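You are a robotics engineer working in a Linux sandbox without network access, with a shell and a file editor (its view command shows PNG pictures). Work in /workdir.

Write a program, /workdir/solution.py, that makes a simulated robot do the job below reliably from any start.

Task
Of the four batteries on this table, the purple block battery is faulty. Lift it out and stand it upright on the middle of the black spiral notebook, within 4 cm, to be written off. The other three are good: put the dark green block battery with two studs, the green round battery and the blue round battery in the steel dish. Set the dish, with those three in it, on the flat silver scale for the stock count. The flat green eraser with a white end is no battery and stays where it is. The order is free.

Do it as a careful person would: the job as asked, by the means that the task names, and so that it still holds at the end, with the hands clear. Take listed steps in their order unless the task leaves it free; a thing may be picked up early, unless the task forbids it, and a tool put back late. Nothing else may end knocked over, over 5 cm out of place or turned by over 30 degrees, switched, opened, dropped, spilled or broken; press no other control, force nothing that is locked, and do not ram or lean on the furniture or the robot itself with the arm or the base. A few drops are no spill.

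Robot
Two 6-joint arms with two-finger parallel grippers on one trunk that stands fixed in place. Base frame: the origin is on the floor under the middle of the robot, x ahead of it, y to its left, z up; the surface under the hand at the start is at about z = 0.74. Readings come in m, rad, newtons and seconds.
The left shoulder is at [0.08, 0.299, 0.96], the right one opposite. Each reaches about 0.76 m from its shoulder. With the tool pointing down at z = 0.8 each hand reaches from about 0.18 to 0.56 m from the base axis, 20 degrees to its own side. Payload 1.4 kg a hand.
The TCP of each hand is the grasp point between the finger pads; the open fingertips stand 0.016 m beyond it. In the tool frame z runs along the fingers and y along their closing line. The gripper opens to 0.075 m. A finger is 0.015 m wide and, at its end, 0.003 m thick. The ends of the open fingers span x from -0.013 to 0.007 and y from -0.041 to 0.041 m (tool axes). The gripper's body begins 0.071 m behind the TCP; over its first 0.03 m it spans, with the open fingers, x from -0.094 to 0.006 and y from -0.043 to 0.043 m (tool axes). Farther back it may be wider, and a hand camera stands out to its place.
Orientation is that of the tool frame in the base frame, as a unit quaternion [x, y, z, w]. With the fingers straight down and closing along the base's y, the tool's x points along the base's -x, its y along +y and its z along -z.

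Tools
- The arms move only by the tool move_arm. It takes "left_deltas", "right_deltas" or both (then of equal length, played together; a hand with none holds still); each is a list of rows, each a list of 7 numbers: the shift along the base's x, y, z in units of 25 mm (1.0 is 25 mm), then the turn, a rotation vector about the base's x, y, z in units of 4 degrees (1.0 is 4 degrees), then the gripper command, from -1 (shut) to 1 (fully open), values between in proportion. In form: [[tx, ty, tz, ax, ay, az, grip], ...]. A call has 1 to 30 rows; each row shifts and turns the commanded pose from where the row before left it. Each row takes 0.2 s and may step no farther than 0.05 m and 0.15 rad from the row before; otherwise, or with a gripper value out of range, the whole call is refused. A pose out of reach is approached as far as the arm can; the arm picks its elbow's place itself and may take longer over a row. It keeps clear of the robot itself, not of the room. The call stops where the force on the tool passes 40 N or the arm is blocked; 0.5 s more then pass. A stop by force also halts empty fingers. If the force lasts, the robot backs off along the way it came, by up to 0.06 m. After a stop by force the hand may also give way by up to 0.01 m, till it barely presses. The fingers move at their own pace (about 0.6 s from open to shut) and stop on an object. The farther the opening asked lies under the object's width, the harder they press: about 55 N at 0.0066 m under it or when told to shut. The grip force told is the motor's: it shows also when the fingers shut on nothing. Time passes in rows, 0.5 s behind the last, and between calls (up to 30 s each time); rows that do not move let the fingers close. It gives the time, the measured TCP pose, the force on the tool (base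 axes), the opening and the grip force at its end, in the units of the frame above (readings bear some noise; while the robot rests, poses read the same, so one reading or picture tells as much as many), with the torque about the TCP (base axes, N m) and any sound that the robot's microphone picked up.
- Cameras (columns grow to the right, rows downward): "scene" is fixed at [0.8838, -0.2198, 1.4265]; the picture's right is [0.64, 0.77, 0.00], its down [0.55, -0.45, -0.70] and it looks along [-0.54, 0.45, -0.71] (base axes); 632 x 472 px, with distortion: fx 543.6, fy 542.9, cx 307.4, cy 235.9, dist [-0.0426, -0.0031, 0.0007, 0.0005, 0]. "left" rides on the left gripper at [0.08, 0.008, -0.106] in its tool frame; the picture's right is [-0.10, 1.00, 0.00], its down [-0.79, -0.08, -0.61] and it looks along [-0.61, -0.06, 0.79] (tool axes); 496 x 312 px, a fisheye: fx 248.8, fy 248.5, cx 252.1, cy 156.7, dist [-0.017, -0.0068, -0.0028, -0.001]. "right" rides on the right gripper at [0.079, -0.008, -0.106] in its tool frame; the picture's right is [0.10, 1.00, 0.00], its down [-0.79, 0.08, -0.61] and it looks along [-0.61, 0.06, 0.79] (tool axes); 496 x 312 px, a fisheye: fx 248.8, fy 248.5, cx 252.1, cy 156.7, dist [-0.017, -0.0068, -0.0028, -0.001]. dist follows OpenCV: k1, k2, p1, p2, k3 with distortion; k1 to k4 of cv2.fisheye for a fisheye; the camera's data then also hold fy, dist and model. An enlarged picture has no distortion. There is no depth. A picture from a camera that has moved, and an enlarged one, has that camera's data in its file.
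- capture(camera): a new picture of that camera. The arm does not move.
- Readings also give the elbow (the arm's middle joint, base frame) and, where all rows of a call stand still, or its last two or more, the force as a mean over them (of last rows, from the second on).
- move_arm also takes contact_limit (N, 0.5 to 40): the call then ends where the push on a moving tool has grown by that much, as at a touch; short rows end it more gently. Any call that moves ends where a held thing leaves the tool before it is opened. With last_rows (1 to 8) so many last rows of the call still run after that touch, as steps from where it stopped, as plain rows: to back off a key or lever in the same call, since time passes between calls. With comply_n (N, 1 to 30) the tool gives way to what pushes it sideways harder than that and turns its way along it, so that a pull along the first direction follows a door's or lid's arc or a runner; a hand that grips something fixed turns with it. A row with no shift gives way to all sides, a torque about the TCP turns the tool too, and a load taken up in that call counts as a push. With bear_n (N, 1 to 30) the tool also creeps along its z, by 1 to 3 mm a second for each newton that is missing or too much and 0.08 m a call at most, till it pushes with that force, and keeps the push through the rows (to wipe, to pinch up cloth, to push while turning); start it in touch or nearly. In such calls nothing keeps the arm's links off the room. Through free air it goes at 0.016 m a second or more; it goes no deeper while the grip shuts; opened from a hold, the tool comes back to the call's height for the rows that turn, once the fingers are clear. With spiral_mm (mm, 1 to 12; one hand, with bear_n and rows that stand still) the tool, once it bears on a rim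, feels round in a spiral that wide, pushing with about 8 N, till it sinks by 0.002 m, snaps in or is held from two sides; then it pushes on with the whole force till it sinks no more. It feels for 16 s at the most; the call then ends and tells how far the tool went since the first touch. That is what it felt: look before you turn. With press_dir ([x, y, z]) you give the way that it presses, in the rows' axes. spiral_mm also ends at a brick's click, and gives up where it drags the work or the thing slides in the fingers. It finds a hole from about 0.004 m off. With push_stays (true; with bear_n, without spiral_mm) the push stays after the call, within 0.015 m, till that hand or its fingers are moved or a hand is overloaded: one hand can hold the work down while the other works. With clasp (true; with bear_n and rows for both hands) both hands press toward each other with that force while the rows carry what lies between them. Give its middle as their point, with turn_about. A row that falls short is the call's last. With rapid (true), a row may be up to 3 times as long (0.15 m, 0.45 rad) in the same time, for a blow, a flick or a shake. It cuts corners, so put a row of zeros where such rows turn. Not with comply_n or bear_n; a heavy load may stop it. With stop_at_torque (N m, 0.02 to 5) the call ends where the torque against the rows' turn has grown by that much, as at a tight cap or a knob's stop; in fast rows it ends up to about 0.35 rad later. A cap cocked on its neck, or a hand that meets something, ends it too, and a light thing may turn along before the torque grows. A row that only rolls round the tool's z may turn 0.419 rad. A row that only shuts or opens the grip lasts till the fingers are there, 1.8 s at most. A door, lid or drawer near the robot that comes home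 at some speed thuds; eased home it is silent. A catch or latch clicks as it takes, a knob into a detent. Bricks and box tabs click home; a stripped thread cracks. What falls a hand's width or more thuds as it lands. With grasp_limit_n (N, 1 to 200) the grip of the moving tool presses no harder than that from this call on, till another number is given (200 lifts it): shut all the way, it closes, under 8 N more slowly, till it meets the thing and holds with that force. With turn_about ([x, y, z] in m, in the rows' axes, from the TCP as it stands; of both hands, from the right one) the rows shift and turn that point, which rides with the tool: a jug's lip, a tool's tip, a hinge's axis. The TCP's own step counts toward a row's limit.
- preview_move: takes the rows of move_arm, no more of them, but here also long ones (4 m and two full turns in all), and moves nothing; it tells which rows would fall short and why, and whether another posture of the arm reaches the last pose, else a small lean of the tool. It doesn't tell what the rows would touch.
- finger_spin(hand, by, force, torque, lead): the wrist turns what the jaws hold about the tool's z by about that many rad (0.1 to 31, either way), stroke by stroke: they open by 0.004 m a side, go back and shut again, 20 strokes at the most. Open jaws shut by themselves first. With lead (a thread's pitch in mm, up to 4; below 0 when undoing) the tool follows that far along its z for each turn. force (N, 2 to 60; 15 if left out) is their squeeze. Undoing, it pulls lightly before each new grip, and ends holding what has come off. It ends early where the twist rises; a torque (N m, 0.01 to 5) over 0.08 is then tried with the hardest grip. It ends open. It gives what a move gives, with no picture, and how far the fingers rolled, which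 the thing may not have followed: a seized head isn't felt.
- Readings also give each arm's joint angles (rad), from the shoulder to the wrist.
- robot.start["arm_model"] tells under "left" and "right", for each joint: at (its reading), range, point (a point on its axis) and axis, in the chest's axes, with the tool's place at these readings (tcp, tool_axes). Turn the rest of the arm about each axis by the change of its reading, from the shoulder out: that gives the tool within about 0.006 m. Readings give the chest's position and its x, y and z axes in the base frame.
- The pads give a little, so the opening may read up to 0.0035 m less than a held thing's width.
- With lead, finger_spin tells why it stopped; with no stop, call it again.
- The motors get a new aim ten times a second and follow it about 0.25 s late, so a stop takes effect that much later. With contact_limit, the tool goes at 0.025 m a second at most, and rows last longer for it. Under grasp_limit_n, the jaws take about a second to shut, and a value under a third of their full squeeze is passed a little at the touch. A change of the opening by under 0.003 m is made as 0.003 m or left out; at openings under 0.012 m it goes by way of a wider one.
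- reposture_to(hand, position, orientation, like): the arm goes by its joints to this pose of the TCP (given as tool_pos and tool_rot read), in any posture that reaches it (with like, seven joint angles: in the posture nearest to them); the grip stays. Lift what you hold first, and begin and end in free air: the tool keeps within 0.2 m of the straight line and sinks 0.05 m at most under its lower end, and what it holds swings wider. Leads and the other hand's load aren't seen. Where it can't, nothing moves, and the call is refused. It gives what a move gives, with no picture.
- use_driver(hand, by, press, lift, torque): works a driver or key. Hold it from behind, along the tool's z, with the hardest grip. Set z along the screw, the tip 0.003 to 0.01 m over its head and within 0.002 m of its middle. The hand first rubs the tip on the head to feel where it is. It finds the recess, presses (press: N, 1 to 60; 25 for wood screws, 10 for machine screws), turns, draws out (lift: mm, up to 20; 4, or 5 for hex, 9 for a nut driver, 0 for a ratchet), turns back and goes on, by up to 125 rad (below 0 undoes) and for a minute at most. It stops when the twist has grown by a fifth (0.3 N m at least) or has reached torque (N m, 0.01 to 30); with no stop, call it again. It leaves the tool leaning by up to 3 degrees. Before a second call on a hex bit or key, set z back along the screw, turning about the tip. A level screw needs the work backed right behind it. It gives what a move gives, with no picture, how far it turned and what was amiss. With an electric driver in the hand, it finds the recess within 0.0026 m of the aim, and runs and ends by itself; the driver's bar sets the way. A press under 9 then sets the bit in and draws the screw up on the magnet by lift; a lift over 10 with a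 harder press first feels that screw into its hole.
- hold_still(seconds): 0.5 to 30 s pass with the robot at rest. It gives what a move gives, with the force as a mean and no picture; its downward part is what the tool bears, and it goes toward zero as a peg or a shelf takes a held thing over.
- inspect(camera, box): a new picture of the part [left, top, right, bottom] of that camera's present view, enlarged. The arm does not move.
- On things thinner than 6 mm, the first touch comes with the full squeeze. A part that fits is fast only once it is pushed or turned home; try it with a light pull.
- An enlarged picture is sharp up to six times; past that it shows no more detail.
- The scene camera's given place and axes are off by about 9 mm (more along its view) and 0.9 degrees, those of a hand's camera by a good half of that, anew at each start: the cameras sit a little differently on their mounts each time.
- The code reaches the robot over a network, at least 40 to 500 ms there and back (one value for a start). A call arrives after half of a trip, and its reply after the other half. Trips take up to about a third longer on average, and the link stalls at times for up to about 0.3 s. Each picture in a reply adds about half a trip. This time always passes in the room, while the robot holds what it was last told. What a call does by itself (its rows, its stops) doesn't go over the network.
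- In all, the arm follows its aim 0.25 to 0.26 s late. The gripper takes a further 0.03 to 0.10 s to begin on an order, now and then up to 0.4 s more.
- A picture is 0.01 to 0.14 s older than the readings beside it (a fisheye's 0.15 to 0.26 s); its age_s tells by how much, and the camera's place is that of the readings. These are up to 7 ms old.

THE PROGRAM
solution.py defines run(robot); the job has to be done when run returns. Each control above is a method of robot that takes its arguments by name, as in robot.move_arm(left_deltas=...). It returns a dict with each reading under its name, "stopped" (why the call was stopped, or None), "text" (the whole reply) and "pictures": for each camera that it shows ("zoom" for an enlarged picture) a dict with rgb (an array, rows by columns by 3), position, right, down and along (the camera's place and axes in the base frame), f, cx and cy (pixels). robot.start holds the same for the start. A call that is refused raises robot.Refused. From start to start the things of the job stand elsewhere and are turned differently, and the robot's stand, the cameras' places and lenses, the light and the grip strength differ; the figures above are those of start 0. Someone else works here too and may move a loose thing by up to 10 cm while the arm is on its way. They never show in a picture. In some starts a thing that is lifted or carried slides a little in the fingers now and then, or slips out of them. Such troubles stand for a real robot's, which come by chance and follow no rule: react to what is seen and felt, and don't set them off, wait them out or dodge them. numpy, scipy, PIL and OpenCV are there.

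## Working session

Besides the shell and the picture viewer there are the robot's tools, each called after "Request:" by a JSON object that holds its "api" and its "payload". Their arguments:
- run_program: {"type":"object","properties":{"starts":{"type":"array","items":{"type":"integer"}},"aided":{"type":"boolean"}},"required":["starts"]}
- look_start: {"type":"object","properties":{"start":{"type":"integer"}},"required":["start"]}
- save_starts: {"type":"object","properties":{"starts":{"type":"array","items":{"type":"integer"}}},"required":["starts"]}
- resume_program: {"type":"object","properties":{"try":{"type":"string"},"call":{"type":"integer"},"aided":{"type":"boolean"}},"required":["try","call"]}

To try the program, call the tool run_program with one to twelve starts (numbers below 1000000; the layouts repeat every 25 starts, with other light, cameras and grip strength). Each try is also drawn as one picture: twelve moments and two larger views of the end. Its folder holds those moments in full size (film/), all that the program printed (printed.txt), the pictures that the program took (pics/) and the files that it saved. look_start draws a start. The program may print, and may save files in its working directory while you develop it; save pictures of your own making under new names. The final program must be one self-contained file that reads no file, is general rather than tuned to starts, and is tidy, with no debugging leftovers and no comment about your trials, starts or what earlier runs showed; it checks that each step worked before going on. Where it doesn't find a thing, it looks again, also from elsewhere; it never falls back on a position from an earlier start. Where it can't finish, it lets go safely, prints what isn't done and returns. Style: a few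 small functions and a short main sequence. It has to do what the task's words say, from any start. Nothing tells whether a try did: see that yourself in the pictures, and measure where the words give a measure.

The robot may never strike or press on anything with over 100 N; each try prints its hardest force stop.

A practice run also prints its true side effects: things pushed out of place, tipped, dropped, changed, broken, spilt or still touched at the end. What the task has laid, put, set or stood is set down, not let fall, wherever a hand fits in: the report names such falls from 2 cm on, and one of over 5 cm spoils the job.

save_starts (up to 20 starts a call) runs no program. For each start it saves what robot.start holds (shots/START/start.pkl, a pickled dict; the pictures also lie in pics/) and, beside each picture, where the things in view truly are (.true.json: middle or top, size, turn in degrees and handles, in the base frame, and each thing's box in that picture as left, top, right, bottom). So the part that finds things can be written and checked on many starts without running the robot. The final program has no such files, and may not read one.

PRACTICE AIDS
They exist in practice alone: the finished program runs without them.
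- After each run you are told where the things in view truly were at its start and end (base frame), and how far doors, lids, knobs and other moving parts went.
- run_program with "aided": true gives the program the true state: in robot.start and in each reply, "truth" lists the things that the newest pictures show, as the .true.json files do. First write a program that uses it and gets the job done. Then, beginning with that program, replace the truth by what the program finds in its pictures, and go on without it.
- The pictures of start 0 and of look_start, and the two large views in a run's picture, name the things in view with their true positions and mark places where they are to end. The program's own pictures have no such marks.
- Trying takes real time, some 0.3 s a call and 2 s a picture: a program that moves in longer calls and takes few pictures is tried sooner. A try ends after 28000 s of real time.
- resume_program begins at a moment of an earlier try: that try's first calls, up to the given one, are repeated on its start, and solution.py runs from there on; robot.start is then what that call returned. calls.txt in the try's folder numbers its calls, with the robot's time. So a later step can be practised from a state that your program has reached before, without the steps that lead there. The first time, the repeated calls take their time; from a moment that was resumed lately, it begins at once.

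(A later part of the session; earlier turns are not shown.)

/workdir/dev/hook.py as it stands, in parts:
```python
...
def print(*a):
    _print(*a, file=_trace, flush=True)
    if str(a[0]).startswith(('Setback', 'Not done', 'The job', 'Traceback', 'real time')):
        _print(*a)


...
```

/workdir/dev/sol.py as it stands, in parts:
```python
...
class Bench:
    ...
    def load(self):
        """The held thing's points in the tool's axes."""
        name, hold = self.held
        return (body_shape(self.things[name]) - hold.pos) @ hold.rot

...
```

Request:
{"api": "run_program", "payload": {"starts": [224,225,227,228,230,232,233,235,237,238,243,245], "aided": false}}

```text
start 224: the program ran to its end; ended at 507 s after 292 calls; force stops 0; side effects: none; picture: runs/015_start224/film.png
truly, at the start (base frame, m): purple nine volt battery middle [0.403, 0.002, 0.764], turned 58.0 degrees; notebook middle [0.498, 0.275, 0.746], turned 89.0 degrees; green nine volt battery middle [0.383, -0.2, 0.764], turned -5.0 degrees; steel parts dish middle [0.569, -0.037, 0.761], turned 9.0 degrees; aa battery middle [0.278, -0.032, 0.747], turned -9.0 degrees; aa battery middle [0.297, -0.16, 0.747], turned 145.0 degrees; bench scale pan top [0.548, -0.29, 0.758], turned -90.0 degrees; eraser middle [0.35, -0.31, 0.746], turned -90.0 degrees; bench scale tare button middle [0.444, -0.345, 0.759], slid to -0.0 (shut 0.0, open 0.002); bench scale middle [0.53, -0.29, 0.749], turned -90.0 degrees
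truly, at the end (base frame, m): purple nine volt battery middle [0.501, 0.275, 0.777], turned -90.0 degrees; notebook middle [0.498, 0.275, 0.746], turned 89.0 degrees; green nine volt battery middle [0.569, -0.286, 0.796], turned 17.0 degrees; steel parts dish middle [0.554, -0.29, 0.779], turned 0.0 degrees; aa battery middle [0.547, -0.315, 0.779], turned -2.0 degrees; aa battery middle [0.531, -0.282, 0.779], turned -120.0 degrees; bench scale pan top [0.548, -0.29, 0.758], turned -90.0 degrees; eraser middle [0.35, -0.31, 0.746], turned -90.0 degrees
truly, parts that move: bench scale tare button slides from 0 (shut) to 2 (open) mm: -0 at the start, -0 to -0 on the way, -0 at the end
The job is done.
real time 686 s, cpu 63 s

start 225: the program ran to its end; ended at 360 s after 234 calls; force stops 0; side effects: none; picture: runs/015_start225/film.png
truly, at the start (base frame, m): purple nine volt battery middle [0.462, 0.253, 0.764], turned -7.0 degrees; notebook middle [0.5, 0.481, 0.746], turned 11.0 degrees; green nine volt battery middle [0.293, 0.202, 0.764], turned 11.0 degrees; steel parts dish middle [0.585, 0.214, 0.761], turned 91.0 degrees; aa battery middle [0.39, 0.315, 0.747], turned -119.0 degrees; aa battery middle [0.383, 0.12, 0.747], turned 127.0 degrees; bench scale pan top [0.548, 0.038, 0.758], turned -90.0 degrees; eraser middle [0.35, 0.018, 0.746], turned -90.0 degrees; bench scale tare button middle [0.444, -0.017, 0.759], slid to -0.0 (shut 0.0, open 0.002); bench scale middle [0.53, 0.038, 0.749], turned -90.0 degrees
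truly, at the end (base frame, m): purple nine volt battery middle [0.502, 0.48, 0.777], turned 15.0 degrees; notebook middle [0.5, 0.481, 0.746], turned 11.0 degrees; green nine volt battery middle [0.55, 0.025, 0.796], turned -143.0 degrees; steel parts dish middle [0.543, 0.026, 0.779], turned 71.0 degrees; aa battery middle [0.528, -0.016, 0.779], turned 149.0 degrees; aa battery middle [0.546, 0.047, 0.779], turned 179.0 degrees; bench scale pan top [0.548, 0.038, 0.758], turned -90.0 degrees
truly, parts that move: bench scale tare button slides from 0 (shut) to 2 (open) mm: -0 at the start, -0 to -0 on the way, -0 at the end; far swivel chair seat turns from 0 (shut) to 360 (open) degrees: 0 at the start, 0 to 0 on the way, 0 at the end
Setback: the purple block battery is 3 cm from where it was expected
The job is done.
real time 523 s, cpu 38 s

start 227: the program ran to its end; ended at 630 s after 401 calls; force stops 0; side effects: none; picture: runs/015_start227/film.png
truly, at the start (base frame, m): purple nine volt battery middle [0.371, -0.044, 0.764], turned 93.0 degrees; notebook middle [0.443, 0.302, 0.746], turned 125.0 degrees; green nine volt battery middle [0.365, -0.103, 0.764], turned -16.0 degrees; steel parts dish middle [0.514, -0.058, 0.761], turned 68.0 degrees; aa battery middle [0.366, 0.007, 0.747], turned -137.0 degrees; aa battery middle [0.277, -0.121, 0.747], turned -79.0 degrees; bench scale pan top [0.518, -0.26, 0.758], turned -90.0 degrees; eraser middle [0.32, -0.28, 0.746], turned -90.0 degrees; bench scale tare button middle [0.414, -0.315, 0.759], slid to -0.0 (shut 0.0, open 0.002); bench scale middle [0.5, -0.26, 0.749], turned -90.0 degrees
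truly, at the end (base frame, m): purple nine volt battery middle [0.444, 0.31, 0.777], turned 172.0 degrees; notebook middle [0.443, 0.302, 0.746], turned 125.0 degrees; green nine volt battery middle [0.526, -0.25, 0.796], turned -96.0 degrees; steel parts dish middle [0.511, -0.246, 0.779], turned 49.0 degrees; aa battery middle [0.546, -0.232, 0.779], turned -68.0 degrees; aa battery middle [0.51, -0.241, 0.779], turned 80.0 degrees; bench scale pan top [0.518, -0.26, 0.758], turned -90.0 degrees; eraser middle [0.32, -0.28, 0.746], turned -90.0 degrees
truly, parts that move: bench scale tare button slides from 0 (shut) to 2 (open) mm: -0 at the start, -0 to -0 on the way, -0 at the end; far swivel chair seat turns from 0 (shut) to 360 (open) degrees: 0 at the start, 0 to 0 on the way, 0 at the end
Setback: the blue round battery is 4 cm from where it was expected
Setback: the fingers did not close on the blue round battery
Setback: the fingers do not get down round the blue round battery
Setback: the fingers do not get down round the blue round battery
The job is done.
real time 937 s, cpu 52 s

start 228: the program ran to its end; ended at 331 s after 222 calls; force stops 0; side effects: none; picture: runs/015_start228/film.png
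truly, at the start (base frame, m): purple nine volt battery middle [0.273, -0.145, 0.764], turned 53.0 degrees; notebook middle [0.391, 0.113, 0.746], turned -84.0 degrees; green nine volt battery middle [0.291, -0.188, 0.764], turned -161.0 degrees; steel parts dish middle [0.505, -0.114, 0.761], turned 81.0 degrees; aa battery middle [0.356, -0.051, 0.747], turned 126.0 degrees; aa battery middle [0.369, -0.25, 0.747], turned 68.0 degrees; bench scale pan top [0.548, -0.353, 0.758], turned -90.0 degrees; eraser middle [0.35, -0.373, 0.746], turned -90.0 degrees; bench scale tare button middle [0.444, -0.408, 0.759], slid to -0.0 (shut 0.0, open 0.002); bench scale middle [0.53, -0.353, 0.749], turned -90.0 degrees
truly, at the end (base frame, m): purple nine volt battery middle [0.402, 0.117, 0.777], turned 166.0 degrees; notebook middle [0.391, 0.113, 0.746], turned -84.0 degrees; green nine volt battery middle [0.548, -0.382, 0.796], turned 101.0 degrees; steel parts dish middle [0.545, -0.356, 0.779], turned 27.0 degrees; aa battery middle [0.58, -0.32, 0.779], turned -44.0 degrees; aa battery middle [0.529, -0.347, 0.779], turned -97.0 degrees; bench scale pan top [0.548, -0.353, 0.758], turned -90.0 degrees; eraser middle [0.35, -0.373, 0.746], turned -90.0 degrees
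truly, parts that move: bench scale tare button slides from 0 (shut) to 2 (open) mm: -0 at the start, -0 to -0 on the way, -0 at the end
The job is done.
real time 460 s, cpu 32 s

start 230: the program ran to its end; ended at 318 s after 217 calls; force stops 0; side effects: none; picture: runs/015_start230/film.png
truly, at the start (base frame, m): purple nine volt battery middle [0.293, 0.271, 0.764], turned -107.0 degrees; notebook middle [0.475, 0.449, 0.746], turned 148.0 degrees; green nine volt battery middle [0.316, 0.191, 0.764], turned 164.0 degrees; steel parts dish middle [0.488, 0.141, 0.761], turned 2.0 degrees; aa battery middle [0.475, 0.259, 0.747], turned 105.0 degrees; aa battery middle [0.277, 0.073, 0.747], turned -176.0 degrees; bench scale pan top [0.548, -0.033, 0.758], turned -90.0 degrees; eraser middle [0.35, -0.053, 0.746], turned -90.0 degrees; bench scale tare button middle [0.444, -0.088, 0.759], slid to -0.0 (shut 0.0, open 0.002); bench scale middle [0.53, -0.033, 0.749], turned -90.0 degrees
truly, at the end (base frame, m): purple nine volt battery middle [0.471, 0.454, 0.777], turned 104.0 degrees; notebook middle [0.475, 0.449, 0.746], turned 148.0 degrees; green nine volt battery middle [0.533, -0.014, 0.796], turned -146.0 degrees; steel parts dish middle [0.546, -0.03, 0.779], turned 67.0 degrees; aa battery middle [0.581, -0.026, 0.779], turned -85.0 degrees; aa battery middle [0.53, -0.04, 0.779], turned 144.0 degrees; bench scale pan top [0.548, -0.033, 0.758], turned -90.0 degrees
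truly, parts that move: bench scale tare button slides from 0 (shut) to 2 (open) mm: -0 at the start, -0 to -0 on the way, -0 at the end
The job is done.
real time 443 s, cpu 33 s

start 232: the program ran to its end; ended at 376 s after 239 calls; force stops 0; side effects: none; picture: runs/015_start232/film.png
truly, at the start (base frame, m): purple nine volt battery middle [0.268, 0.176, 0.764], turned -157.0 degrees; notebook middle [0.407, 0.428, 0.746], turned 164.0 degrees; green nine volt battery middle [0.242, -0.013, 0.764], turned 132.0 degrees; steel parts dish middle [0.504, 0.085, 0.761], turned -178.0 degrees; aa battery middle [0.301, 0.244, 0.747], turned 50.0 degrees; aa battery middle [0.25, -0.066, 0.747], turned -94.0 degrees; bench scale pan top [0.498, -0.14, 0.758], turned -90.0 degrees; eraser middle [0.3, -0.16, 0.746], turned -90.0 degrees; bench scale tare button middle [0.394, -0.195, 0.759], slid to -0.0 (shut 0.0, open 0.002); bench scale middle [0.48, -0.14, 0.749], turned -90.0 degrees
truly, at the end (base frame, m): purple nine volt battery middle [0.405, 0.427, 0.777], turned 106.0 degrees; notebook middle [0.407, 0.428, 0.746], turned 164.0 degrees; green nine volt battery middle [0.53, -0.122, 0.796], turned 61.0 degrees; steel parts dish middle [0.498, -0.145, 0.779], turned -158.0 degrees; aa battery middle [0.504, -0.188, 0.779], turned 20.0 degrees; aa battery middle [0.499, -0.159, 0.779], turned 56.0 degrees; bench scale pan top [0.498, -0.14, 0.758], turned -90.0 degrees
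truly, parts that move: bench scale tare button slides from 0 (shut) to 2 (open) mm: -0 at the start, -0 to -0 on the way, -0 at the end; far swivel chair seat turns from 0 (shut) to 360 (open) degrees: 0 at the start, 0 to 0 on the way, 0 at the end
Setback: the purple block battery is 3 cm from where it was expected
The job is done.
real time 545 s, cpu 44 s

start 233: the program ran to its end; ended at 400 s after 230 calls; force stops 0; side effects: none; picture: runs/015_start233/film.png
truly, at the start (base frame, m): purple nine volt battery middle [0.255, 0.246, 0.764], turned -12.0 degrees; notebook middle [0.388, 0.46, 0.746], turned -135.0 degrees; green nine volt battery middle [0.222, 0.09, 0.764], turned -179.0 degrees; steel parts dish middle [0.548, 0.128, 0.761], turned -91.0 degrees; aa battery middle [0.411, 0.231, 0.747], turned 166.0 degrees; aa battery middle [0.244, -0.058, 0.747], turned 179.0 degrees; bench scale pan top [0.498, -0.07, 0.758], turned -90.0 degrees; eraser middle [0.3, -0.09, 0.746], turned -90.0 degrees; bench scale tare button middle [0.394, -0.125, 0.759], slid to -0.0 (shut 0.0, open 0.002); bench scale middle [0.48, -0.07, 0.749], turned -90.0 degrees
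truly, at the end (base frame, m): purple nine volt battery middle [0.393, 0.454, 0.777], turned 118.0 degrees; notebook middle [0.388, 0.46, 0.746], turned -135.0 degrees; green nine volt battery middle [0.518, -0.084, 0.796], turned 83.0 degrees; steel parts dish middle [0.499, -0.082, 0.779], turned -55.0 degrees; aa battery middle [0.523, -0.059, 0.779], turned 162.0 degrees; aa battery middle [0.498, -0.089, 0.779], turned -74.0 degrees; bench scale pan top [0.498, -0.07, 0.758], turned -90.0 degrees
truly, parts that move: bench scale tare button slides from 0 (shut) to 2 (open) mm: -0 at the start, -0 to -0 on the way, -0 at the end; far swivel chair seat turns from 0 (shut) to 360 (open) degrees: 0 at the start, 0 to 0 on the way, 0 at the end
Setback: the purple block battery is 3 cm from where it was expected
The job is done.
real time 558 s, cpu 37 s

start 235: the program ran to its end; ended at 373 s after 251 calls; force stops 0; side effects: none; picture: runs/015_start235/film.png
truly, at the start (base frame, m): purple nine volt battery middle [0.281, -0.056, 0.764], turned -47.0 degrees; notebook middle [0.406, 0.209, 0.746], turned 178.0 degrees; green nine volt battery middle [0.354, -0.221, 0.764], turned 18.0 degrees; steel parts dish middle [0.512, -0.071, 0.761], turned 36.0 degrees; aa battery middle [0.364, -0.048, 0.747], turned 22.0 degrees; aa battery middle [0.278, -0.247, 0.747], turned 33.0 degrees; bench scale pan top [0.548, -0.348, 0.758], turned -90.0 degrees; eraser middle [0.35, -0.368, 0.746], turned -90.0 degrees; bench scale tare button middle [0.444, -0.403, 0.759], slid to -0.0 (shut 0.0, open 0.002); bench scale middle [0.53, -0.348, 0.749], turned -90.0 degrees
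truly, at the end (base frame, m): purple nine volt battery middle [0.411, 0.204, 0.777], turned -106.0 degrees; notebook middle [0.406, 0.209, 0.746], turned 178.0 degrees; green nine volt battery middle [0.567, -0.334, 0.796], turned -53.0 degrees; steel parts dish middle [0.552, -0.349, 0.779], turned -6.0 degrees; aa battery middle [0.564, -0.395, 0.779], turned 17.0 degrees; aa battery middle [0.542, -0.334, 0.779], turned -113.0 degrees; bench scale pan top [0.548, -0.348, 0.758], turned -90.0 degrees; eraser middle [0.35, -0.368, 0.746], turned -90.0 degrees
truly, parts that move: bench scale tare button slides from 0 (shut) to 2 (open) mm: -0 at the start, -0 to -0 on the way, -0 at the end
Setback: the purple block battery is 3 cm from where it was expected
Setback: the blue round battery is 3 cm from where it was expected
The job is done.
real time 563 s, cpu 51 s

start 237: the program ran to its end; ended at 596 s after 336 calls; force stops 1, the hardest at 40 N; side effects: none; picture: runs/015_start237/film.png
truly, at the start (base frame, m): purple nine volt battery middle [0.368, 0.071, 0.764], turned 126.0 degrees; notebook middle [0.46, 0.262, 0.746], turned 64.0 degrees; green nine volt battery middle [0.384, -0.099, 0.764], turned -74.0 degrees; steel parts dish middle [0.659, 0.029, 0.761], turned -26.0 degrees; aa battery middle [0.445, 0.058, 0.747], turned -90.0 degrees; aa battery middle [0.326, -0.173, 0.747], turned -164.0 degrees; bench scale pan top [0.598, -0.246, 0.758], turned -90.0 degrees; eraser middle [0.4, -0.266, 0.746], turned -90.0 degrees; bench scale tare button middle [0.494, -0.301, 0.759], slid to -0.0 (shut 0.0, open 0.002); bench scale middle [0.58, -0.246, 0.749], turned -90.0 degrees
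truly, at the end (base frame, m): purple nine volt battery middle [0.467, 0.269, 0.777], turned 90.0 degrees; notebook middle [0.46, 0.262, 0.746], turned 64.0 degrees; green nine volt battery middle [0.616, -0.249, 0.796], turned -38.0 degrees; steel parts dish middle [0.605, -0.245, 0.779], turned -28.0 degrees; aa battery middle [0.579, -0.282, 0.779], turned 135.0 degrees; aa battery middle [0.594, -0.214, 0.779], turned -150.0 degrees
truly, parts that move: bench scale tare button slides from 0 (shut) to 2 (open) mm: -0 at the start, -0 to -0 on the way, -0 at the end; far swivel chair seat turns from 0 (shut) to 360 (open) degrees: 0 at the start, 0 to 0 on the way, 0 at the end
Setback: the purple block battery is 4 cm from where it was expected
Setback: the left arm was stopped in row 2 (left hand): the force on the tool passed its limit at 40 N (the readings are from after the stop); the commanded pose is now the measured one
Setback: the dish is 13 cm from where it was expected
Setback: the blue round battery is 14 cm from where it was expected
The job is done.
real time 833 s, cpu 164 s

start 238: the program ran to its end; ended at 364 s after 210 calls; force stops 0; side effects: none; picture: runs/015_start238/film.png
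truly, at the start (base frame, m): purple nine volt battery middle [0.226, 0.239, 0.764], turned 4.0 degrees; notebook middle [0.362, 0.474, 0.746], turned 145.0 degrees; green nine volt battery middle [0.298, 0.11, 0.764], turned -37.0 degrees; steel parts dish middle [0.45, 0.158, 0.761], turned 93.0 degrees; aa battery middle [0.296, 0.193, 0.747], turned 25.0 degrees; aa battery middle [0.309, 0.055, 0.747], turned -115.0 degrees; bench scale pan top [0.498, -0.027, 0.758], turned -90.0 degrees; eraser middle [0.3, -0.047, 0.746], turned -90.0 degrees; bench scale tare button middle [0.394, -0.082, 0.759], slid to -0.0 (shut 0.0, open 0.002); bench scale middle [0.48, -0.027, 0.749], turned -90.0 degrees
truly, at the end (base frame, m): purple nine volt battery middle [0.355, 0.476, 0.777], turned 121.0 degrees; notebook middle [0.362, 0.474, 0.746], turned 145.0 degrees; green nine volt battery middle [0.535, -0.027, 0.78], turned 111.0 degrees; steel parts dish middle [0.501, -0.035, 0.779], turned 145.0 degrees; aa battery middle [0.533, -0.061, 0.779], turned 21.0 degrees; aa battery middle [0.518, -0.082, 0.779], turned 19.0 degrees; bench scale pan top [0.498, -0.027, 0.758], turned -90.0 degrees
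truly, parts that move: bench scale tare button slides from 0 (shut) to 2 (open) mm: -0 at the start, -0 to -0 on the way, -0 at the end
The job is done.
real time 508 s, cpu 32 s

start 243: the program ran to its end; ended at 383 s after 246 calls; force stops 0; side effects: none; picture: runs/015_start243/film.png
truly, at the start (base frame, m): purple nine volt battery middle [0.289, -0.004, 0.764], turned 150.0 degrees; notebook middle [0.426, 0.355, 0.746], turned -71.0 degrees; green nine volt battery middle [0.315, -0.096, 0.764], turned 97.0 degrees; steel parts dish middle [0.531, 0.001, 0.761], turned 113.0 degrees; aa battery middle [0.391, 0.02, 0.747], turned 168.0 degrees; aa battery middle [0.275, -0.145, 0.747], turned -92.0 degrees; bench scale pan top [0.482, -0.21, 0.758], turned -90.0 degrees; eraser middle [0.284, -0.23, 0.746], turned -90.0 degrees; bench scale tare button middle [0.378, -0.265, 0.759], slid to -0.0 (shut 0.0, open 0.002); bench scale middle [0.464, -0.21, 0.749], turned -90.0 degrees
truly, at the end (base frame, m): purple nine volt battery middle [0.429, 0.355, 0.777], turned 108.0 degrees; notebook middle [0.426, 0.355, 0.746], turned -71.0 degrees; green nine volt battery middle [0.478, -0.213, 0.796], turned 95.0 degrees; steel parts dish middle [0.491, -0.213, 0.779], turned 93.0 degrees; aa battery middle [0.501, -0.233, 0.779], turned -176.0 degrees; aa battery middle [0.499, -0.174, 0.779], turned -17.0 degrees; bench scale pan top [0.482, -0.21, 0.758], turned -90.0 degrees; eraser middle [0.284, -0.23, 0.746], turned -90.0 degrees
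truly, parts that move: bench scale tare button slides from 0 (shut) to 2 (open) mm: -0 at the start, -0 to -0 on the way, -0 at the end
Setback: the purple block battery is 3 cm from where it was expected
The job is done.
real time 545 s, cpu 44 s

start 245: the program ran to its end; ended at 495 s after 276 calls; force stops 0; side effects: none; picture: runs/015_start245/film.png
truly, at the start (base frame, m): purple nine volt battery middle [0.318, 0.116, 0.764], turned 20.0 degrees; notebook middle [0.465, 0.266, 0.746], turned 91.0 degrees; green nine volt battery middle [0.309, -0.065, 0.764], turned 138.0 degrees; steel parts dish middle [0.528, 0.03, 0.761], turned 45.0 degrees; aa battery middle [0.292, 0.047, 0.747], turned 81.0 degrees; aa battery middle [0.345, -0.118, 0.747], turned -24.0 degrees; bench scale pan top [0.548, -0.183, 0.758], turned -90.0 degrees; eraser middle [0.35, -0.203, 0.746], turned -90.0 degrees; bench scale tare button middle [0.444, -0.238, 0.759], slid to -0.0 (shut 0.0, open 0.002); bench scale middle [0.53, -0.183, 0.749], turned -90.0 degrees
truly, at the end (base frame, m): purple nine volt battery middle [0.463, 0.27, 0.777], turned -88.0 degrees; notebook middle [0.465, 0.266, 0.746], turned 91.0 degrees; green nine volt battery middle [0.548, -0.2, 0.796], turned 145.0 degrees; steel parts dish middle [0.536, -0.197, 0.779], turned 47.0 degrees; aa battery middle [0.53, -0.208, 0.779], turned 145.0 degrees; aa battery middle [0.535, -0.178, 0.779], turned 6.0 degrees; bench scale pan top [0.548, -0.183, 0.758], turned -90.0 degrees
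truly, parts that move: bench scale tare button slides from 0 (shut) to 2 (open) mm: -0 at the start, -0 to -0 on the way, -0 at the end
Setback: the purple block battery is 3 cm from where it was expected
Setback: the fingers did not close on the dish
The job is done.
real time 655 s, cpu 52 s
```

```bash
cd /workdir; grep -n -E "^(Setback|PLAN|NO PLAN|LINE UP|CLOSE|GRIPPED|SET DOWN|AIM)" runs/015_start237/trace.txt | cut -c1-230 | sed -e 's/ battery//g' | head -70
```

```text
24:PLAN purple block left pos [0.3525 0.1001 0.774 ] z [ 0.  0. -1.] y [0.8 0.6 0. ] gap 0.049 -> [0.4524 0.2927 0.787 ] z [ 0.  0. -1.] y [ 1. -0.  0.] notebook cost 0.0 0.4s
25:PLAN blue round right pos [ 0.3012 -0.1462  0.758 ] z [ 0.  0. -1.] y [-0.25  0.97  0.  ] gap 0.046 -> [0.31  0.    0.758] z [ 0.  0. -1.] y [-0.97 -0.25  0.  ] None cost 10.4 4.7s
26:PLAN green round left pos [0.4314 0.0839 0.7591] z [-0.01 -0.57 -0.82] y [ 1.   -0.02  0.  ] gap 0.046 -> [0.6176 0.0449 0.7731] z [ 0.49 -0.29 -0.82] y [0.51 0.86 0.  ] dish cost 8.4 8.3s
27:PLAN green block left pos [ 0.3643 -0.0659  0.7743] z [ 0.24 -0.67 -0.71] y [0.94 0.34 0.  ] gap 0.049 -> [0.6425 0.052  0.7883] z [ 0.64 -0.3  -0.71] y [0.43 0.9  0.  ] dish cost 6.3 0.4s
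57:Setback: the purple block is 4 cm from where it was expected
79:PLAN purple block left pos [0.3523 0.1003 0.774 ] z [ 0.  0. -1.] y [0.8 0.6 0. ] gap 0.049 -> [0.4525 0.2924 0.787 ] z [ 0.  0. -1.] y [ 1. -0.  0.] notebook cost 0.0 0.5s
80:NO PLAN blue round
81:NO PLAN green round
82:PLAN green block left pos [ 0.3641 -0.0658  0.7743] z [ 0.23 -0.67 -0.71] y [0.95 0.32 0.  ] gap 0.049 -> [0.6261 0.0616 0.7883] z [ 0.63 -0.31 -0.71] y [0.44 0.9  0.  ] dish cost 8.6 9.8s
90:LINE UP purple block [0.3523 0.1003 0.7625] yaw -54 m 1.09 offset [-0.019   0.0352  0.    ] mount [-0.0045  0.0029 -0.0006]
91:PLAN purple block left pos [0.3523 0.1003 0.774 ] z [ 0.  0. -1.] y [0.81 0.59 0.  ] gap 0.049 -> [0.4525 0.2924 0.787 ] z [ 0.  0. -1.] y [ 1. -0.  0.] notebook cost 0.1 0.1s
96:CLOSE purple block [0.3523 0.1003 0.7625] yaw -57 m 0.94 offset [-0.0171  0.0359  0.    ]
101:GRIPPED purple block err [-0.0006 -0.0001 -0.0005]
108:AIM notebook [0.4478 0.3027 0.7465] yaw 63 m 0.50 was [0.4525 0.2924 0.7465] -> purple block [0.4478 0.3027 0.7755] yaw -90 m 1.00 offset [-0.0171  0.0359  0.    ] held at [0.4513 0.2922 0.8253]
116:SET DOWN miss 0.0002 xy [0.0023 0.0012 0.0002]
143:NO PLAN blue round
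144:NO PLAN green round
145:PLAN green block left pos [ 0.3646 -0.066   0.7743] z [ 0.23 -0.67 -0.71] y [0.95 0.32 0.  ] gap 0.049 -> [0.6262 0.0617 0.7883] z [ 0.63 -0.31 -0.71] y [0.44 0.9  0.  ] dish cost 8.2 10.6s
153:LINE UP green block [ 0.3664 -0.0714  0.7625] yaw 107 m 1.10 offset [-0.021   0.0408  0.    ] mount [-0.0059  0.0028 -0.0014]
154:PLAN green block left pos [ 0.3647 -0.066   0.7743] z [ 0.21 -0.68 -0.71] y [0.95 0.3  0.  ] gap 0.049 -> [0.6193 0.0659 0.7883] z [ 0.63 -0.33 -0.71] y [0.47 0.89 0.  ] dish cost 8.9 4.0s
160:CLOSE green block [ 0.3664 -0.0714  0.7625] yaw 107 m 1.00 offset [-0.0178  0.0406  0.    ]
165:GRIPPED green block err [ 0.0013  0.0001 -0.0013]
172:AIM dish [0.6486 0.0641 0.761 ] yaw 0 m 0.55 was [0.6477 0.0498 0.761 ] -> green block [0.6321 0.0736 0.7765] yaw 152 m 1.00 offset [-0.0178  0.0406  0.    ] held at [0.6244 0.0624 0.8558]
182:SET DOWN miss -0.0011 xy [ 0.0141 -0.0064 -0.0011]
185:Setback: the left arm was stopped in row 2 (left hand): the force on the tool passed its limit at 40 N (the readings are from after the stop); the commanded pose is now the measured one
212:NO PLAN blue round
213:NO PLAN green round
214:PLAN dish right pos [ 0.6207 -0.019   0.7728] z [ 0.61  0.01 -0.79] y [0.3  0.92 0.24] gap 0.035 -> [ 0.5525 -0.292   0.7908] z [ 0.61  0.01 -0.79] y [0.3  0.92 0.24] scale cost 5.2 0.7s
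221:LINE UP dish [0.6478 0.0497 0.761 ] yaw 0 m 0.72 offset [-0.016   0.0205  0.    ] mount [-0.0036 -0.0044  0.004 ]
222:PLAN dish right pos [ 0.6207 -0.019   0.7728] z [ 0.61  0.01 -0.79] y [0.3  0.92 0.24] gap 0.035 -> [ 0.5525 -0.292   0.7908] z [ 0.61  0.01 -0.79] y [0.3  0.92 0.24] scale cost 7.7 0.3s
232:LINE UP dish [0.6478 0.0497 0.761 ] yaw 0 m 0.72 offset [-0.0136  0.0216  0.    ] mount [-0.0036 -0.0044  0.004 ]
250:LINE UP dish [0.6478 0.0497 0.761 ] yaw 0 m 0.70 offset [-0.0139  0.0203  0.    ] mount [-0.0036 -0.0044  0.004 ]
258:GRIPPED dish err [0.0022 0.0039 0.0021]
266:AIM scale [ 0.5617 -0.223   0.749 ] yaw -1 m 0.72 was [ 0.5617 -0.223   0.749 ] -> dish [ 0.5797 -0.2233  0.779 ] yaw 0 m 1.00 offset [-0.0213  0.0163  0.    ] held at [ 0.5806 -0.2225  0.8413]
274:SET DOWN miss 0.0031 xy [0.0077 0.0023 0.0031]
301:PLAN blue round right pos [ 0.3011 -0.1462  0.758 ] z [ 0.  0. -1.] y [-0.24  0.97  0.  ] gap 0.046 -> [ 0.557  -0.2351  0.79  ] z [ 0.  0. -1.] y [-0.87 -0.49  0.  ] dish cost 6.8 0.2s
302:PLAN green round right pos [0.4312 0.076  0.7595] z [ 0.01  0.41 -0.91] y [-1.    0.02  0.  ] gap 0.046 -> [ 0.5625 -0.2444  0.7915] z [ 0.28 -0.29 -0.91] y [0.72 0.7  0.  ] dish cost 4.1 0.2s
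309:LINE UP green round [0.4312 0.0793 0.7471] yaw 91 m 0.94 offset [-0.0152  0.0232  0.    ] mount [-0.0031 -0.0048  0.0036]
310:PLAN green round right pos [0.4313 0.076  0.7595] z [-0.01  0.41 -0.91] y [-1.   -0.02  0.  ] gap 0.046 -> [ 0.5624 -0.2445  0.7915] z [ 0.29 -0.28 -0.91] y [0.69 0.72 0.  ] dish cost 3.9 0.2s
317:CLOSE green round [0.4312 0.0793 0.7471] yaw 91 m 0.97 offset [-0.014   0.0225  0.    ]
324:GRIPPED green round err [ 0.0014  0.002  -0.0014]
332:AIM dish [ 0.5898 -0.2275  0.779 ] yaw 0 m 0.58 was [ 0.5902 -0.2213  0.779 ] -> green round [ 0.5643 -0.2529  0.7791] yaw -44 m 1.00 offset [-0.014   0.0225  0.    ] held at [ 0.5655 -0.2479  0.871 ]
341:SET DOWN miss -0.0036 xy [ 0.0047  0.0004 -0.0036]
376:PLAN blue round right pos [ 0.3011 -0.1462  0.758 ] z [ 0.  0. -1.] y [-0.25  0.97  0.  ] gap 0.046 -> [ 0.46  -0.05   0.758] z [ 0.  0. -1.] y [-0.25  0.97  0.  ] None cost 8.9 6.3s
384:LINE UP blue round [ 0.3011 -0.1462  0.7471] yaw 17 m 0.88 offset [-0.0214  0.0285  0.    ] mount [-0.003  -0.0044  0.0036]
385:PLAN blue round right pos [ 0.3031 -0.1456  0.7593] z [-0.25 -0.08 -0.97] y [-0.3   0.96  0.  ] gap 0.046 -> [ 0.412  -0.0505  0.7593] z [-0.25  0.06 -0.97] y [0.22 0.98 0.  ] None cost 8.6 6.2s
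392:CLOSE blue round [ 0.3011 -0.1462  0.7471] yaw 17 m 0.90 offset [-0.0196  0.0282  0.    ]
399:GRIPPED blue round err [ 0.0017  0.0004 -0.0012]
412:SET DOWN miss -0.0012 xy [-0.0015  0.0007 -0.0012]
453:PLAN blue round right pos [ 0.415  -0.029   0.7595] z [ 0.39 -0.11 -0.91] y [0.26 0.97 0.  ] gap 0.046 -> [ 0.5737 -0.1903  0.7915] z [ 0.35  0.2  -0.91] y [-0.5   0.87  0.  ] dish cost 7.1 8.2s
482:Setback: the dish is 13 cm from where it was expected
504:PLAN blue round right pos [ 0.4068 -0.0478  0.7591] z [ 0.2  -0.06 -0.98] y [0.28 0.96 0.  ] gap 0.046 -> [ 0.6263 -0.2232  0.7911] z [ 0.    0.21 -0.98] y [-1.    0.02  0.  ] dish cost 4.8 0.4s
532:Setback: the blue round is 14 cm from where it was expected
554:PLAN blue round right pos [ 0.4053 -0.0474  0.7595] z [ 0.39 -0.11 -0.91] y [0.27 0.96 0.  ] gap 0.046 -> [ 0.5735 -0.1898  0.7915] z [ 0.36  0.2  -0.91] y [-0.49  0.87  0.  ] dish cost 7.1 8.7s
560:LINE UP blue round [ 0.4084 -0.0483  0.7471] yaw -14 m 0.84 offset [-0.0212  0.0289  0.    ] mount [-0.0034 -0.0045  0.0042]
561:PLAN blue round right pos [ 0.4052 -0.0475  0.7595] z [ 0.4  -0.1  -0.91] y [0.24 0.97 0.  ] gap 0.046 -> [ 0.5735 -0.1899  0.7915] z [ 0.35  0.21 -0.91] y [-0.52  0.85  0.  ] dish cost 6.8 0.2s
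568:CLOSE blue round [ 0.4084 -0.0483  0.7471] yaw -14 m 0.72 offset [-0.0212  0.0278  0.    ]
575:GRIPPED blue round err [ 0.003  -0.0004 -0.0028]
582:AIM dish [ 0.5858 -0.2177  0.779 ] yaw 0 m 0.49 was [ 0.5901 -0.2214  0.779 ] -> blue round [ 0.572  -0.1845  0.7791] yaw 31 m 1.00 offset [-0.0212  0.0278  0.    ] held at [ 0.5778 -0.1873  0.8706]
594:SET DOWN miss -0.0037 xy [ 0.0044  0.0004 -0.0037]
```

```bash
cd /workdir; sed -n '166,190p' runs/015_start237/trace.txt | cut -c1-200; echo ...; sed -n '413,535p' runs/015_start237/trace.txt | grep -v -E "purple|eraser|notebook|inspect" | cut -c1-170 | sed -e 's/ battery//g'
```

```text
  #75 l n=2 d=[ 0. -0. 25.] g=-1.00 -> t=164.3 [0.3773, -0.0991, 0.7787] F[0.5, -0.7, -3.2] gap 0.0162  
  #76 l n=3 d=[ 6.6 -7.4 30. ] g=-1.00 -> t=165.5 [0.3849, -0.1084, 0.809] F[1.5, -1.8, -3.7] gap 0.0162  
  #77 l n=2 d=[-1.   1.9 24.8] g=-1.00 -> t=166.5 [0.3834, -0.1066, 0.8333] F[-0.5, -0.2, -3.4] gap 0.0162  
  #78 l n=19 d=[253.7 131.8  19. ] g=-1.00 -> t=170.9 [0.6361, 0.0206, 0.8672] F[-5.0, 1.8, -0.5] gap 0.0162  
  #79 l n=1 d=[1.  4.6 0. ] g=-1.00 -> t=171.7 [0.6372, 0.0244, 0.8676] F[-11.0, 4.9, -0.9] gap 0.0162  
  #80 capture {'camera': 'left'}
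AIM dish [0.6486 0.0641 0.761 ] yaw 0 m 0.55 was [0.6477 0.0498 0.761 ] -> green block battery [0.6321 0.0736 0.7765] yaw 152 m 1.00 offset [-0.0178  0.0406  0.    ] held at [0.6244 0.0624 0.8558]
  #81 l n=6 d=[  7.7  11.2 -15.3] g=-1.00 -> t=174.0 [0.6466, 0.0374, 0.8537] F[-4.3, 1.3, 0.3] gap 0.0162  
  #82 l n=1 d=[-1.7 -1.8  0. ] g=-1.00 -> t=174.8 [0.6451, 0.0366, 0.8473] F[1.2, 0.8, 0.7] gap 0.0162  
  #83 l n=6 d=[ -0.2  -1.  -28. ] g=-1.00 12-> t=176.6 [0.6462, 0.035, 0.8276] F[1.4, -0.6, 1.4] gap 0.0162  
  #84 l n=6 d=[ -1.3   0.6 -27.3] g=-1.00 12-> t=178.2 [0.6436, 0.0365, 0.8064] F[-4.1, 1.4, 0.4] gap 0.0162 stopped in row 5 (left hand): limit 
  #85 l n=2 d=[ 1.3 -0.9 -6.1] g=-1.00 12-> t=179.2 [0.6456, 0.0348, 0.8076] F[-4.5, 1.6, 0.5] gap 0.0162  
  #86 l n=2 d=[-0.7  0.8 -7.3] g=-1.00 12-> t=180.7 [0.6456, 0.0355, 0.8031] F[-6.4, 3.1, -0.1] gap 0.0162 stopped in row 2 (left hand): limit 
  #87 l n=12 d=[0. 0. 0.] g=-1.00 B-> t=183.7 [0.6525, 0.0321, 0.7874] F[-2.4, 0.4, 4.5] gap 0.0162  
  #88 l n=12 d=[0. 0. 0.] g=-1.00 B-> t=186.7 [0.6588, 0.0296, 0.7871] F[-4.6, 3.1, 5.2] gap 0.0162  
  #89 l n=12 d=[0. 0. 0.] g=-1.00 B-> t=189.7 [0.659, 0.0292, 0.7872] F[-8.1, 3.4, 4.3] gap 0.0162  
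SET DOWN miss -0.0011 xy [ 0.0141 -0.0064 -0.0011]
  #90 l n=2 d=[0. 0. 0.] g=0.14 -> t=191.6 [0.6604, 0.0286, 0.7899] F[0.1, 0.2, 0.3] gap 0.0432  OUT OF REACH
  #91 l n=2 d=[ 0.  0. 25.] g=0.14 -> t=192.6 [0.6564, 0.03, 0.7783] F[-2.2, 0.2, -0.9] gap 0.0432 stopped in row 2 (left hand): the force on the tool passed its limit at 40 N (the readings are from a
Setback: the left arm was stopped in row 2 (left hand): the force on the tool passed its limit at 40 N (the readings are from after the stop); the commanded pose is now the measured one
  #92 l n=2 d=[ 0.  0. 25.] g=0.14 -> t=193.7 [0.6533, 0.0314, 0.791] F[3.7, -0.5, -2.3] gap 0.0432  
  #93 l n=3 d=[ 3.1 -1.4 30. ] g=0.14 -> t=195.1 [0.6558, 0.0297, 0.8191] F[11.1, -4.7, -3.6] gap 0.0432  
  #94 l n=3 d=[ 0.6  0.3 31.7] g=0.14 -> t=196.4 [0.6579, 0.0289, 0.8514] F[-8.6, 4.0, -1.4] gap 0.0432  
  #95 l n=19 d=[-223.7  533.9   12.2] g=0.14 -> t=200.8 [0.4378, 0.562, 0.8741] F[5.4, 3.1, -1.9] gap 0.0432  
  #96 l n=18 d=[-394.7   -3.7   76.4] g=0.14 -> t=205.2 [0.0419, 0.5601, 0.9541] F[-0.2, 2.3, 1.0] gap 0.0432  
...
  #236 r n=2 d=[0. 0. 0.] g=-0.38 -> t=441.0 [0.4295, -0.0778, 0.7602] F[-3.7, -0.8, 0.5] gap 0.0231  
  #237 r n=2 d=[ 0.  0. 25.] g=-0.38 -> t=442.0 [0.4263, -0.0807, 0.7598] F[7.1, 4.2, -4.0] gap 0.0231  
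  #238 r n=3 d=[ 3.2  2.9 30. ] g=-0.38 -> t=443.2 [0.4285, -0.0791, 0.7877] F[4.4, 1.1, -0.9] gap 0.0231  
  #239 r n=5 d=[ 1.   1.3 62.3] g=-0.38 -> t=444.8 [0.4292, -0.0782, 0.8508] F[2.0, 0.9, -1.3] gap 0.0231  
  #240 r n=26 d=[-389.7 -481.1   89.2] g=-0.38 -> t=445.7 [0.4292, -0.0782, 0.8507] F[1.4, -0.1, -0.7] gap 0.0231  OUT OF REACH
  #241 capture {'camera': 'scene'}
  seen by scene
      green round [ 0.5582 -0.2552  0.7791] yaw 135 m 0.97
      green block [ 0.5927 -0.2164  0.7945] yaw 149 m 0.87
  #246 r n=26 d=[-389.7 -481.1   89.3] g=-0.38 -> t=455.8 [0.042, -0.5582, 0.9477] F[0.7, -5.0, 0.5] gap 0.0231  
  #247 l n=11 d=[ 294.6 -142.7   26.2] g=1.00 -> t=458.9 [0.3353, 0.4148, 0.9785] F[1.8, 0.6, 1.2] gap 0.0749  
  #248 capture {'camera': 'left'}
  seen by left
  #251 l n=7 d=[  11.4 -203.6    1.5] g=1.00 -> t=461.5 [0.3477, 0.2129, 0.9819] F[2.4, -0.9, 0.9] gap 0.0749  
  #252 capture {'camera': 'left'}
  seen by left
      blue round [ 0.4182 -0.0299  0.7471] yaw -15 m 0.90
SURVEY offset {'left': array([-0.0178,  0.0406,  0.    ]), 'right': array([-0.0196,  0.0282,  0.    ])}
      blue round [ 0.4182 -0.0299  0.7471] yaw -15 m 0.90
      green round [ 0.5582 -0.2552  0.7791] yaw 135 m 0.97
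      green block [ 0.5927 -0.2164  0.7945] yaw 149 m 0.87
      scale [ 0.5617 -0.223   0.749 ] yaw -1 m 0.65
      dish [ 0.5903 -0.2219  0.779 ] yaw 0 m 0.73
PLAN blue round right pos [ 0.415  -0.029   0.7595] z [ 0.39 -0.11 -0.91] y [0.26 0.97 0.  ] gap 0.046 -> [ 0.5737 -0.1903  0.7915] z [ 0.35  0.2  -0.91] y [-0.5 
  #256 r n=26 d=[ 353.4  511.3 -104. ] g=1.00 -> t=476.9 [0.3919, -0.0455, 0.8467] F[-3.3, -2.5, 1.1] gap 0.0749  
  #257 capture {'camera': 'right'}
  seen by right
      blue round [ 0.4107 -0.0491  0.7471] yaw 166 m 0.91
  #259 l n=16 d=[-308.3  346.3  -39.3] g=1.00 -> t=481.4 [0.0396, 0.5612, 0.941] F[-0.8, 6.0, 1.6] gap 0.0749  
  #260 r n=26 d=[-352.  -514.4   93.3] g=1.00 -> t=487.3 [0.0422, -0.5622, 0.9346] F[1.5, -0.6, -0.7] gap 0.0749  
  #261 capture {'camera': 'scene'}
  seen by scene
      green round [ 0.5582 -0.2552  0.7791] yaw 135 m 0.97
      blue round [ 0.4084 -0.0483  0.7471] yaw 164 m 0.91
      green block [ 0.5926 -0.2163  0.7945] yaw 149 m 0.85
SURVEY offset {'left': array([-0.0178,  0.0406,  0.    ]), 'right': array([-0.0196,  0.0282,  0.    ])}
      green round [ 0.5582 -0.2552  0.7791] yaw 135 m 0.97
      blue round [ 0.4084 -0.0483  0.7471] yaw 164 m 0.91
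      green block [ 0.5926 -0.2163  0.7945] yaw 149 m 0.85
      scale [ 0.5615 -0.223   0.749 ] yaw -1 m 0.65
      dish [ 0.5905 -0.2215  0.779 ] yaw 0 m 0.76
Setback: the dish is 13 cm from where it was expected
  #267 capture {'camera': 'scene'}
  seen by scene
      green round [ 0.5582 -0.2552  0.7791] yaw 135 m 0.97
      blue round [ 0.4084 -0.0483  0.7471] yaw -16 m 0.92
      green block [ 0.5924 -0.2162  0.7945] yaw 148 m 0.78
SURVEY offset {'left': array([-0.0178,  0.0406,  0.    ]), 'right': array([ 0.0969, -0.0368,  0.    ])}
      green round [ 0.5582 -0.2552  0.7791] yaw 135 m 0.97
      blue round [ 0.4084 -0.0483  0.7471] yaw -16 m 0.92
      green block [ 0.5925 -0.2164  0.7945] yaw 149 m 1.00
      scale [ 0.5616 -0.2232  0.749 ] yaw -1 m 0.65
      dish [ 0.5904 -0.2216  0.779 ] yaw 0 m 0.76
PLAN blue round right pos [ 0.4068 -0.0478  0.7591] z [ 0.2  -0.06 -0.98] y [0.28 0.96 0.  ] gap 0.046 -> [ 0.6263 -0.2232  0.7911] z [ 0.    0.21 -0.98] y [-1.  
  #273 r n=26 d=[247.7 556.9 -91.5] g=1.00 -> t=501.9 [0.2907, -0.0049, 0.8468] F[-3.8, -6.0, -0.9] gap 0.0749  
  #274 capture {'camera': 'right'}
  seen by right
      blue round [ 0.5287 -0.1124  0.7471] yaw 166 m 0.92
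  #276 r n=26 d=[-251.2 -554.4   93.2] g=1.00 -> t=508.1 [0.0382, -0.5611, 0.9365] F[0.3, -5.5, 0.7] gap 0.0749  
  #277 capture {'camera': 'scene'}
  seen by scene
      green round [ 0.5582 -0.2552  0.7791] yaw 135 m 0.97
      blue round [ 0.4084 -0.0483  0.7471] yaw 164 m 0.91
      green block [ 0.5925 -0.2162  0.7945] yaw 148 m 0.79
SURVEY offset {'left': array([-0.0178,  0.0406,  0.    ]), 'right': array([ 0.0969, -0.0368,  0.    ])}
      green round [ 0.5582 -0.2552  0.7791] yaw 135 m 0.97
      blue round [ 0.4084 -0.0483  0.7471] yaw 164 m 0.91
      green block [ 0.5925 -0.2162  0.7945] yaw 149 m 1.00
      scale [ 0.5618 -0.223   0.749 ] yaw -1 m 0.65
      dish [ 0.5903 -0.2213  0.779 ] yaw 0 m 0.76
Setback: the blue round is 14 cm from where it was expected
  #283 capture {'camera': 'scene'}
```

```bash
cd /workdir; python - <<'EOF'
import pickle,glob,re
L=pickle.load(open('runs/015_start237/log.pkl','rb'))
for n in (89,90,91,92,239,240,246):
    name,k,r,_=L[n-1]; h='left' if 'left_deltas' in k else 'right'
    print(n, r['text'].split('clock')[0][:900].replace('\n',' '), r[h+'_joint angles'], '\n')
import collections
for f in sorted(glob.glob('runs/01[2-5]*/trace.txt')):
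    o=[l.split()[0] for l in open(f) if 'OUT OF REACH' in l]
    if o: print(f,o)
EOF
```

```text
89  [0.415, 1.192, 0.0, 0.941, 0.15, 1.522, -0.049] 

90  [0.415, 1.19, 0.0, 0.939, 0.148, 1.522, -0.049] 

91  [0.415, 1.183, 0.0, 1.007, 0.079, 1.522, -0.047] 

92  [0.415, 1.154, 0.0, 1.005, 0.127, 1.52, -0.047] 

239  [0.421, 1.127, 0.0, 0.684, 1.536, 1.412, 0.627] 

240  [0.421, 1.129, 0.0, 0.684, 1.536, 1.412, 0.627] 

246  [-1.649, 0.119, 0.0, 1.827, 1.189, 1.559, 0.005] 

runs/012_start113/trace.txt ['#205']
runs/013_start131/trace.txt ['#131', '#190', '#311', '#522', '#546']
runs/013_start137/trace.txt ['#443']
runs/013_start140/trace.txt ['#110', '#299']
runs/014_start214/trace.txt ['#173']
runs/014_start219/trace.txt ['#77']
runs/015_start227/trace.txt ['#113', '#114', '#115', '#116', '#119', '#120', '#121', '#122', '#123', '#124', '#125', '#126', '#127', '#128', '#129', '#130', '#131', '#132', '#133', '#136', '#137', '#138', '#139', '#141', '#142', '#143', '#144', '#145', '#146', '#148', '#149', '#150', '#158', '#159', '#160', '#161', '#162', '#163', '#186', '#187', '#188', '#189', '#190', '#191', '#199', '#200', '#201', '#202', '#203', '#211', '#212', '#213', '#214', '#215', '#216']
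runs/015_start237/trace.txt ['#90', '#240']
runs/015_start238/trace.txt ['#202']
runs/015_start245/trace.txt ['#231']
```

```bash
cd /workdir; python - <<'EOF'
import pickle,glob,re
def extra(t):
    return ' | '.join(l for l in t.split('\n') if not re.match(r'(clock|left_|right_|chest)',l))
def show(run,ns):
    L=pickle.load(open(f'runs/{run}/log.pkl','rb'))
    for n in ns:
        name,k,r,_=L[n-1]; h='left' if 'left_deltas' in k else 'right'
        print(run,n, extra(r['text'])[:520], r[h+'_joint angles'], r[h+'_tool_pos'], '\n')
show('015_start237',(90,91,240)); show('012_start113',(205,)); show('014_start214',(173,)); show('014_start219',(77,)); show('015_start238',(202,)); show('015_start245',(231,)); show('015_start227',(113,120,136))
s=pickle.load(open('runs/015_start237/start.pkl','rb')); print(s['arm_model']['right']['range'])
EOF
```

```text
015_start237 90 left hand out of reach, approached as far as the arm can: row 1 (row 1: the arm can't take that pose from this posture; short by 0.0 m and 0.07 rad) | left joints allow a turn about the tool's z of: [1.92, -2.094] [0.415, 1.19, 0.0, 0.939, 0.148, 1.522, -0.049] [0.6604, 0.0286, 0.7899] 

015_start237 91 left joints allow a turn about the tool's z of: [1.92, -2.094] | stops so far: 1, the hardest at 40 N | stopped in row 2 (left hand): the force on the tool passed its limit at 40 N (the readings are from after the stop); the commanded pose is now the measured one [0.415, 1.183, 0.0, 1.007, 0.079, 1.522, -0.047] [0.6564, 0.03, 0.7783] 

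015_start237 240 right hand out of reach, approached as far as the arm can: row 1 (row 1: joint 4 at its end (1 is at the shoulder); short by 0.005 m and 0.0 rad) | right joints allow a turn about the tool's z of: [1.396, 0.0] | stops so far: 1, the hardest at 40 N [0.421, 1.129, 0.0, 0.684, 1.536, 1.412, 0.627] [0.4292, -0.0782, 0.8507] 

012_start113 205 left hand out of reach, approached as far as the arm can: row 1 (row 1: the arm can't take that pose from this posture; short by 0.0 m and 0.052 rad) | left joints allow a turn about the tool's z of: [0.873, -3.316] [0.768, 0.831, 0.0, 1.45, 0.607, 1.66, -1.176] [0.4452, 0.0048, 0.7905] 

014_start214 173 right hand out of reach, approached as far as the arm can: row 1 (row 1: the arm can't take that pose from this posture; short by 0.0 m and 0.052 rad) | right joints allow a turn about the tool's z of: [2.269, -1.92] [0.553, 1.037, 0.0, 1.143, 0.288, 1.459, -0.159] [0.563, 0.0243, 0.7884] 

014_start219 77 left hand out of reach, approached as far as the arm can: row 1 (row 1: the arm can't take that pose from this posture; short by 0.0 m and 0.052 rad) | left joints allow a turn about the tool's z of: [2.094, -2.094] [0.569, 1.045, 0.0, 1.133, 0.291, 1.588, 0.026] [0.5656, -0.0211, 0.7861] 

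015_start238 202 left hand out of reach, approached as far as the arm can: row 1 (row 1: the arm can't take that pose from this posture; short by 0.0 m and 0.052 rad) | left joints allow a turn about the tool's z of: [3.491, -0.698] [0.525, 0.782, 0.0, 1.538, 0.552, 1.489, 1.312] [0.4458, 0.0115, 0.7941] 

015_start245 231 right hand out of reach, approached as far as the arm can: row 1 (row 1: the arm can't take that pose from this posture; short by 0.0 m and 0.07 rad) | right joints allow a turn about the tool's z of: [0.873, -3.316] [0.494, 1.065, 0.0, 1.035, 0.775, 1.436, 1.133] [0.5033, 0.0083, 0.7865] 

015_start227 113 left hand out of reach, approached as far as the arm can: row 2 (row 2: the arm would meet the robot's body; short by 0.005 m and 0.0 rad) | left joints allow a turn about the tool's z of: [0.0, -2.967] [1.127, 0.654, 0.0, 1.724, 0.49, 1.253, -0.846] [0.2258, -0.098, 0.7931] 

015_start227 120 left hand out of reach, approached as far as the arm can: row 1 (row 1: the arm would meet the robot's body; short by 0.004 m and 0.0 rad) | left joints allow a turn about the tool's z of: [0.0, -2.967] [1.129, 0.654, 0.0, 1.724, 0.49, 1.253, -0.846] [0.2255, -0.0978, 0.7928] 

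015_start227 136 left hand out of reach, approached as far as the arm can: row 1 (row 1: the arm would meet the robot's body; short by 0.003 m and 0.0 rad) | left joints allow a turn about the tool's z of: [0.0, -2.967] [1.129, 0.656, 0.0, 1.724, 0.49, 1.253, -0.846] [0.2253, -0.0974, 0.7922] 

[[-2.58309, 3.01942], [-1.53589, 2.05949], [0.0, 0.0], [0.03491, 3.05433], [-1.53589, 1.53589], [0.03491, 3.10669], [-2.05949, 2.05949]]
```

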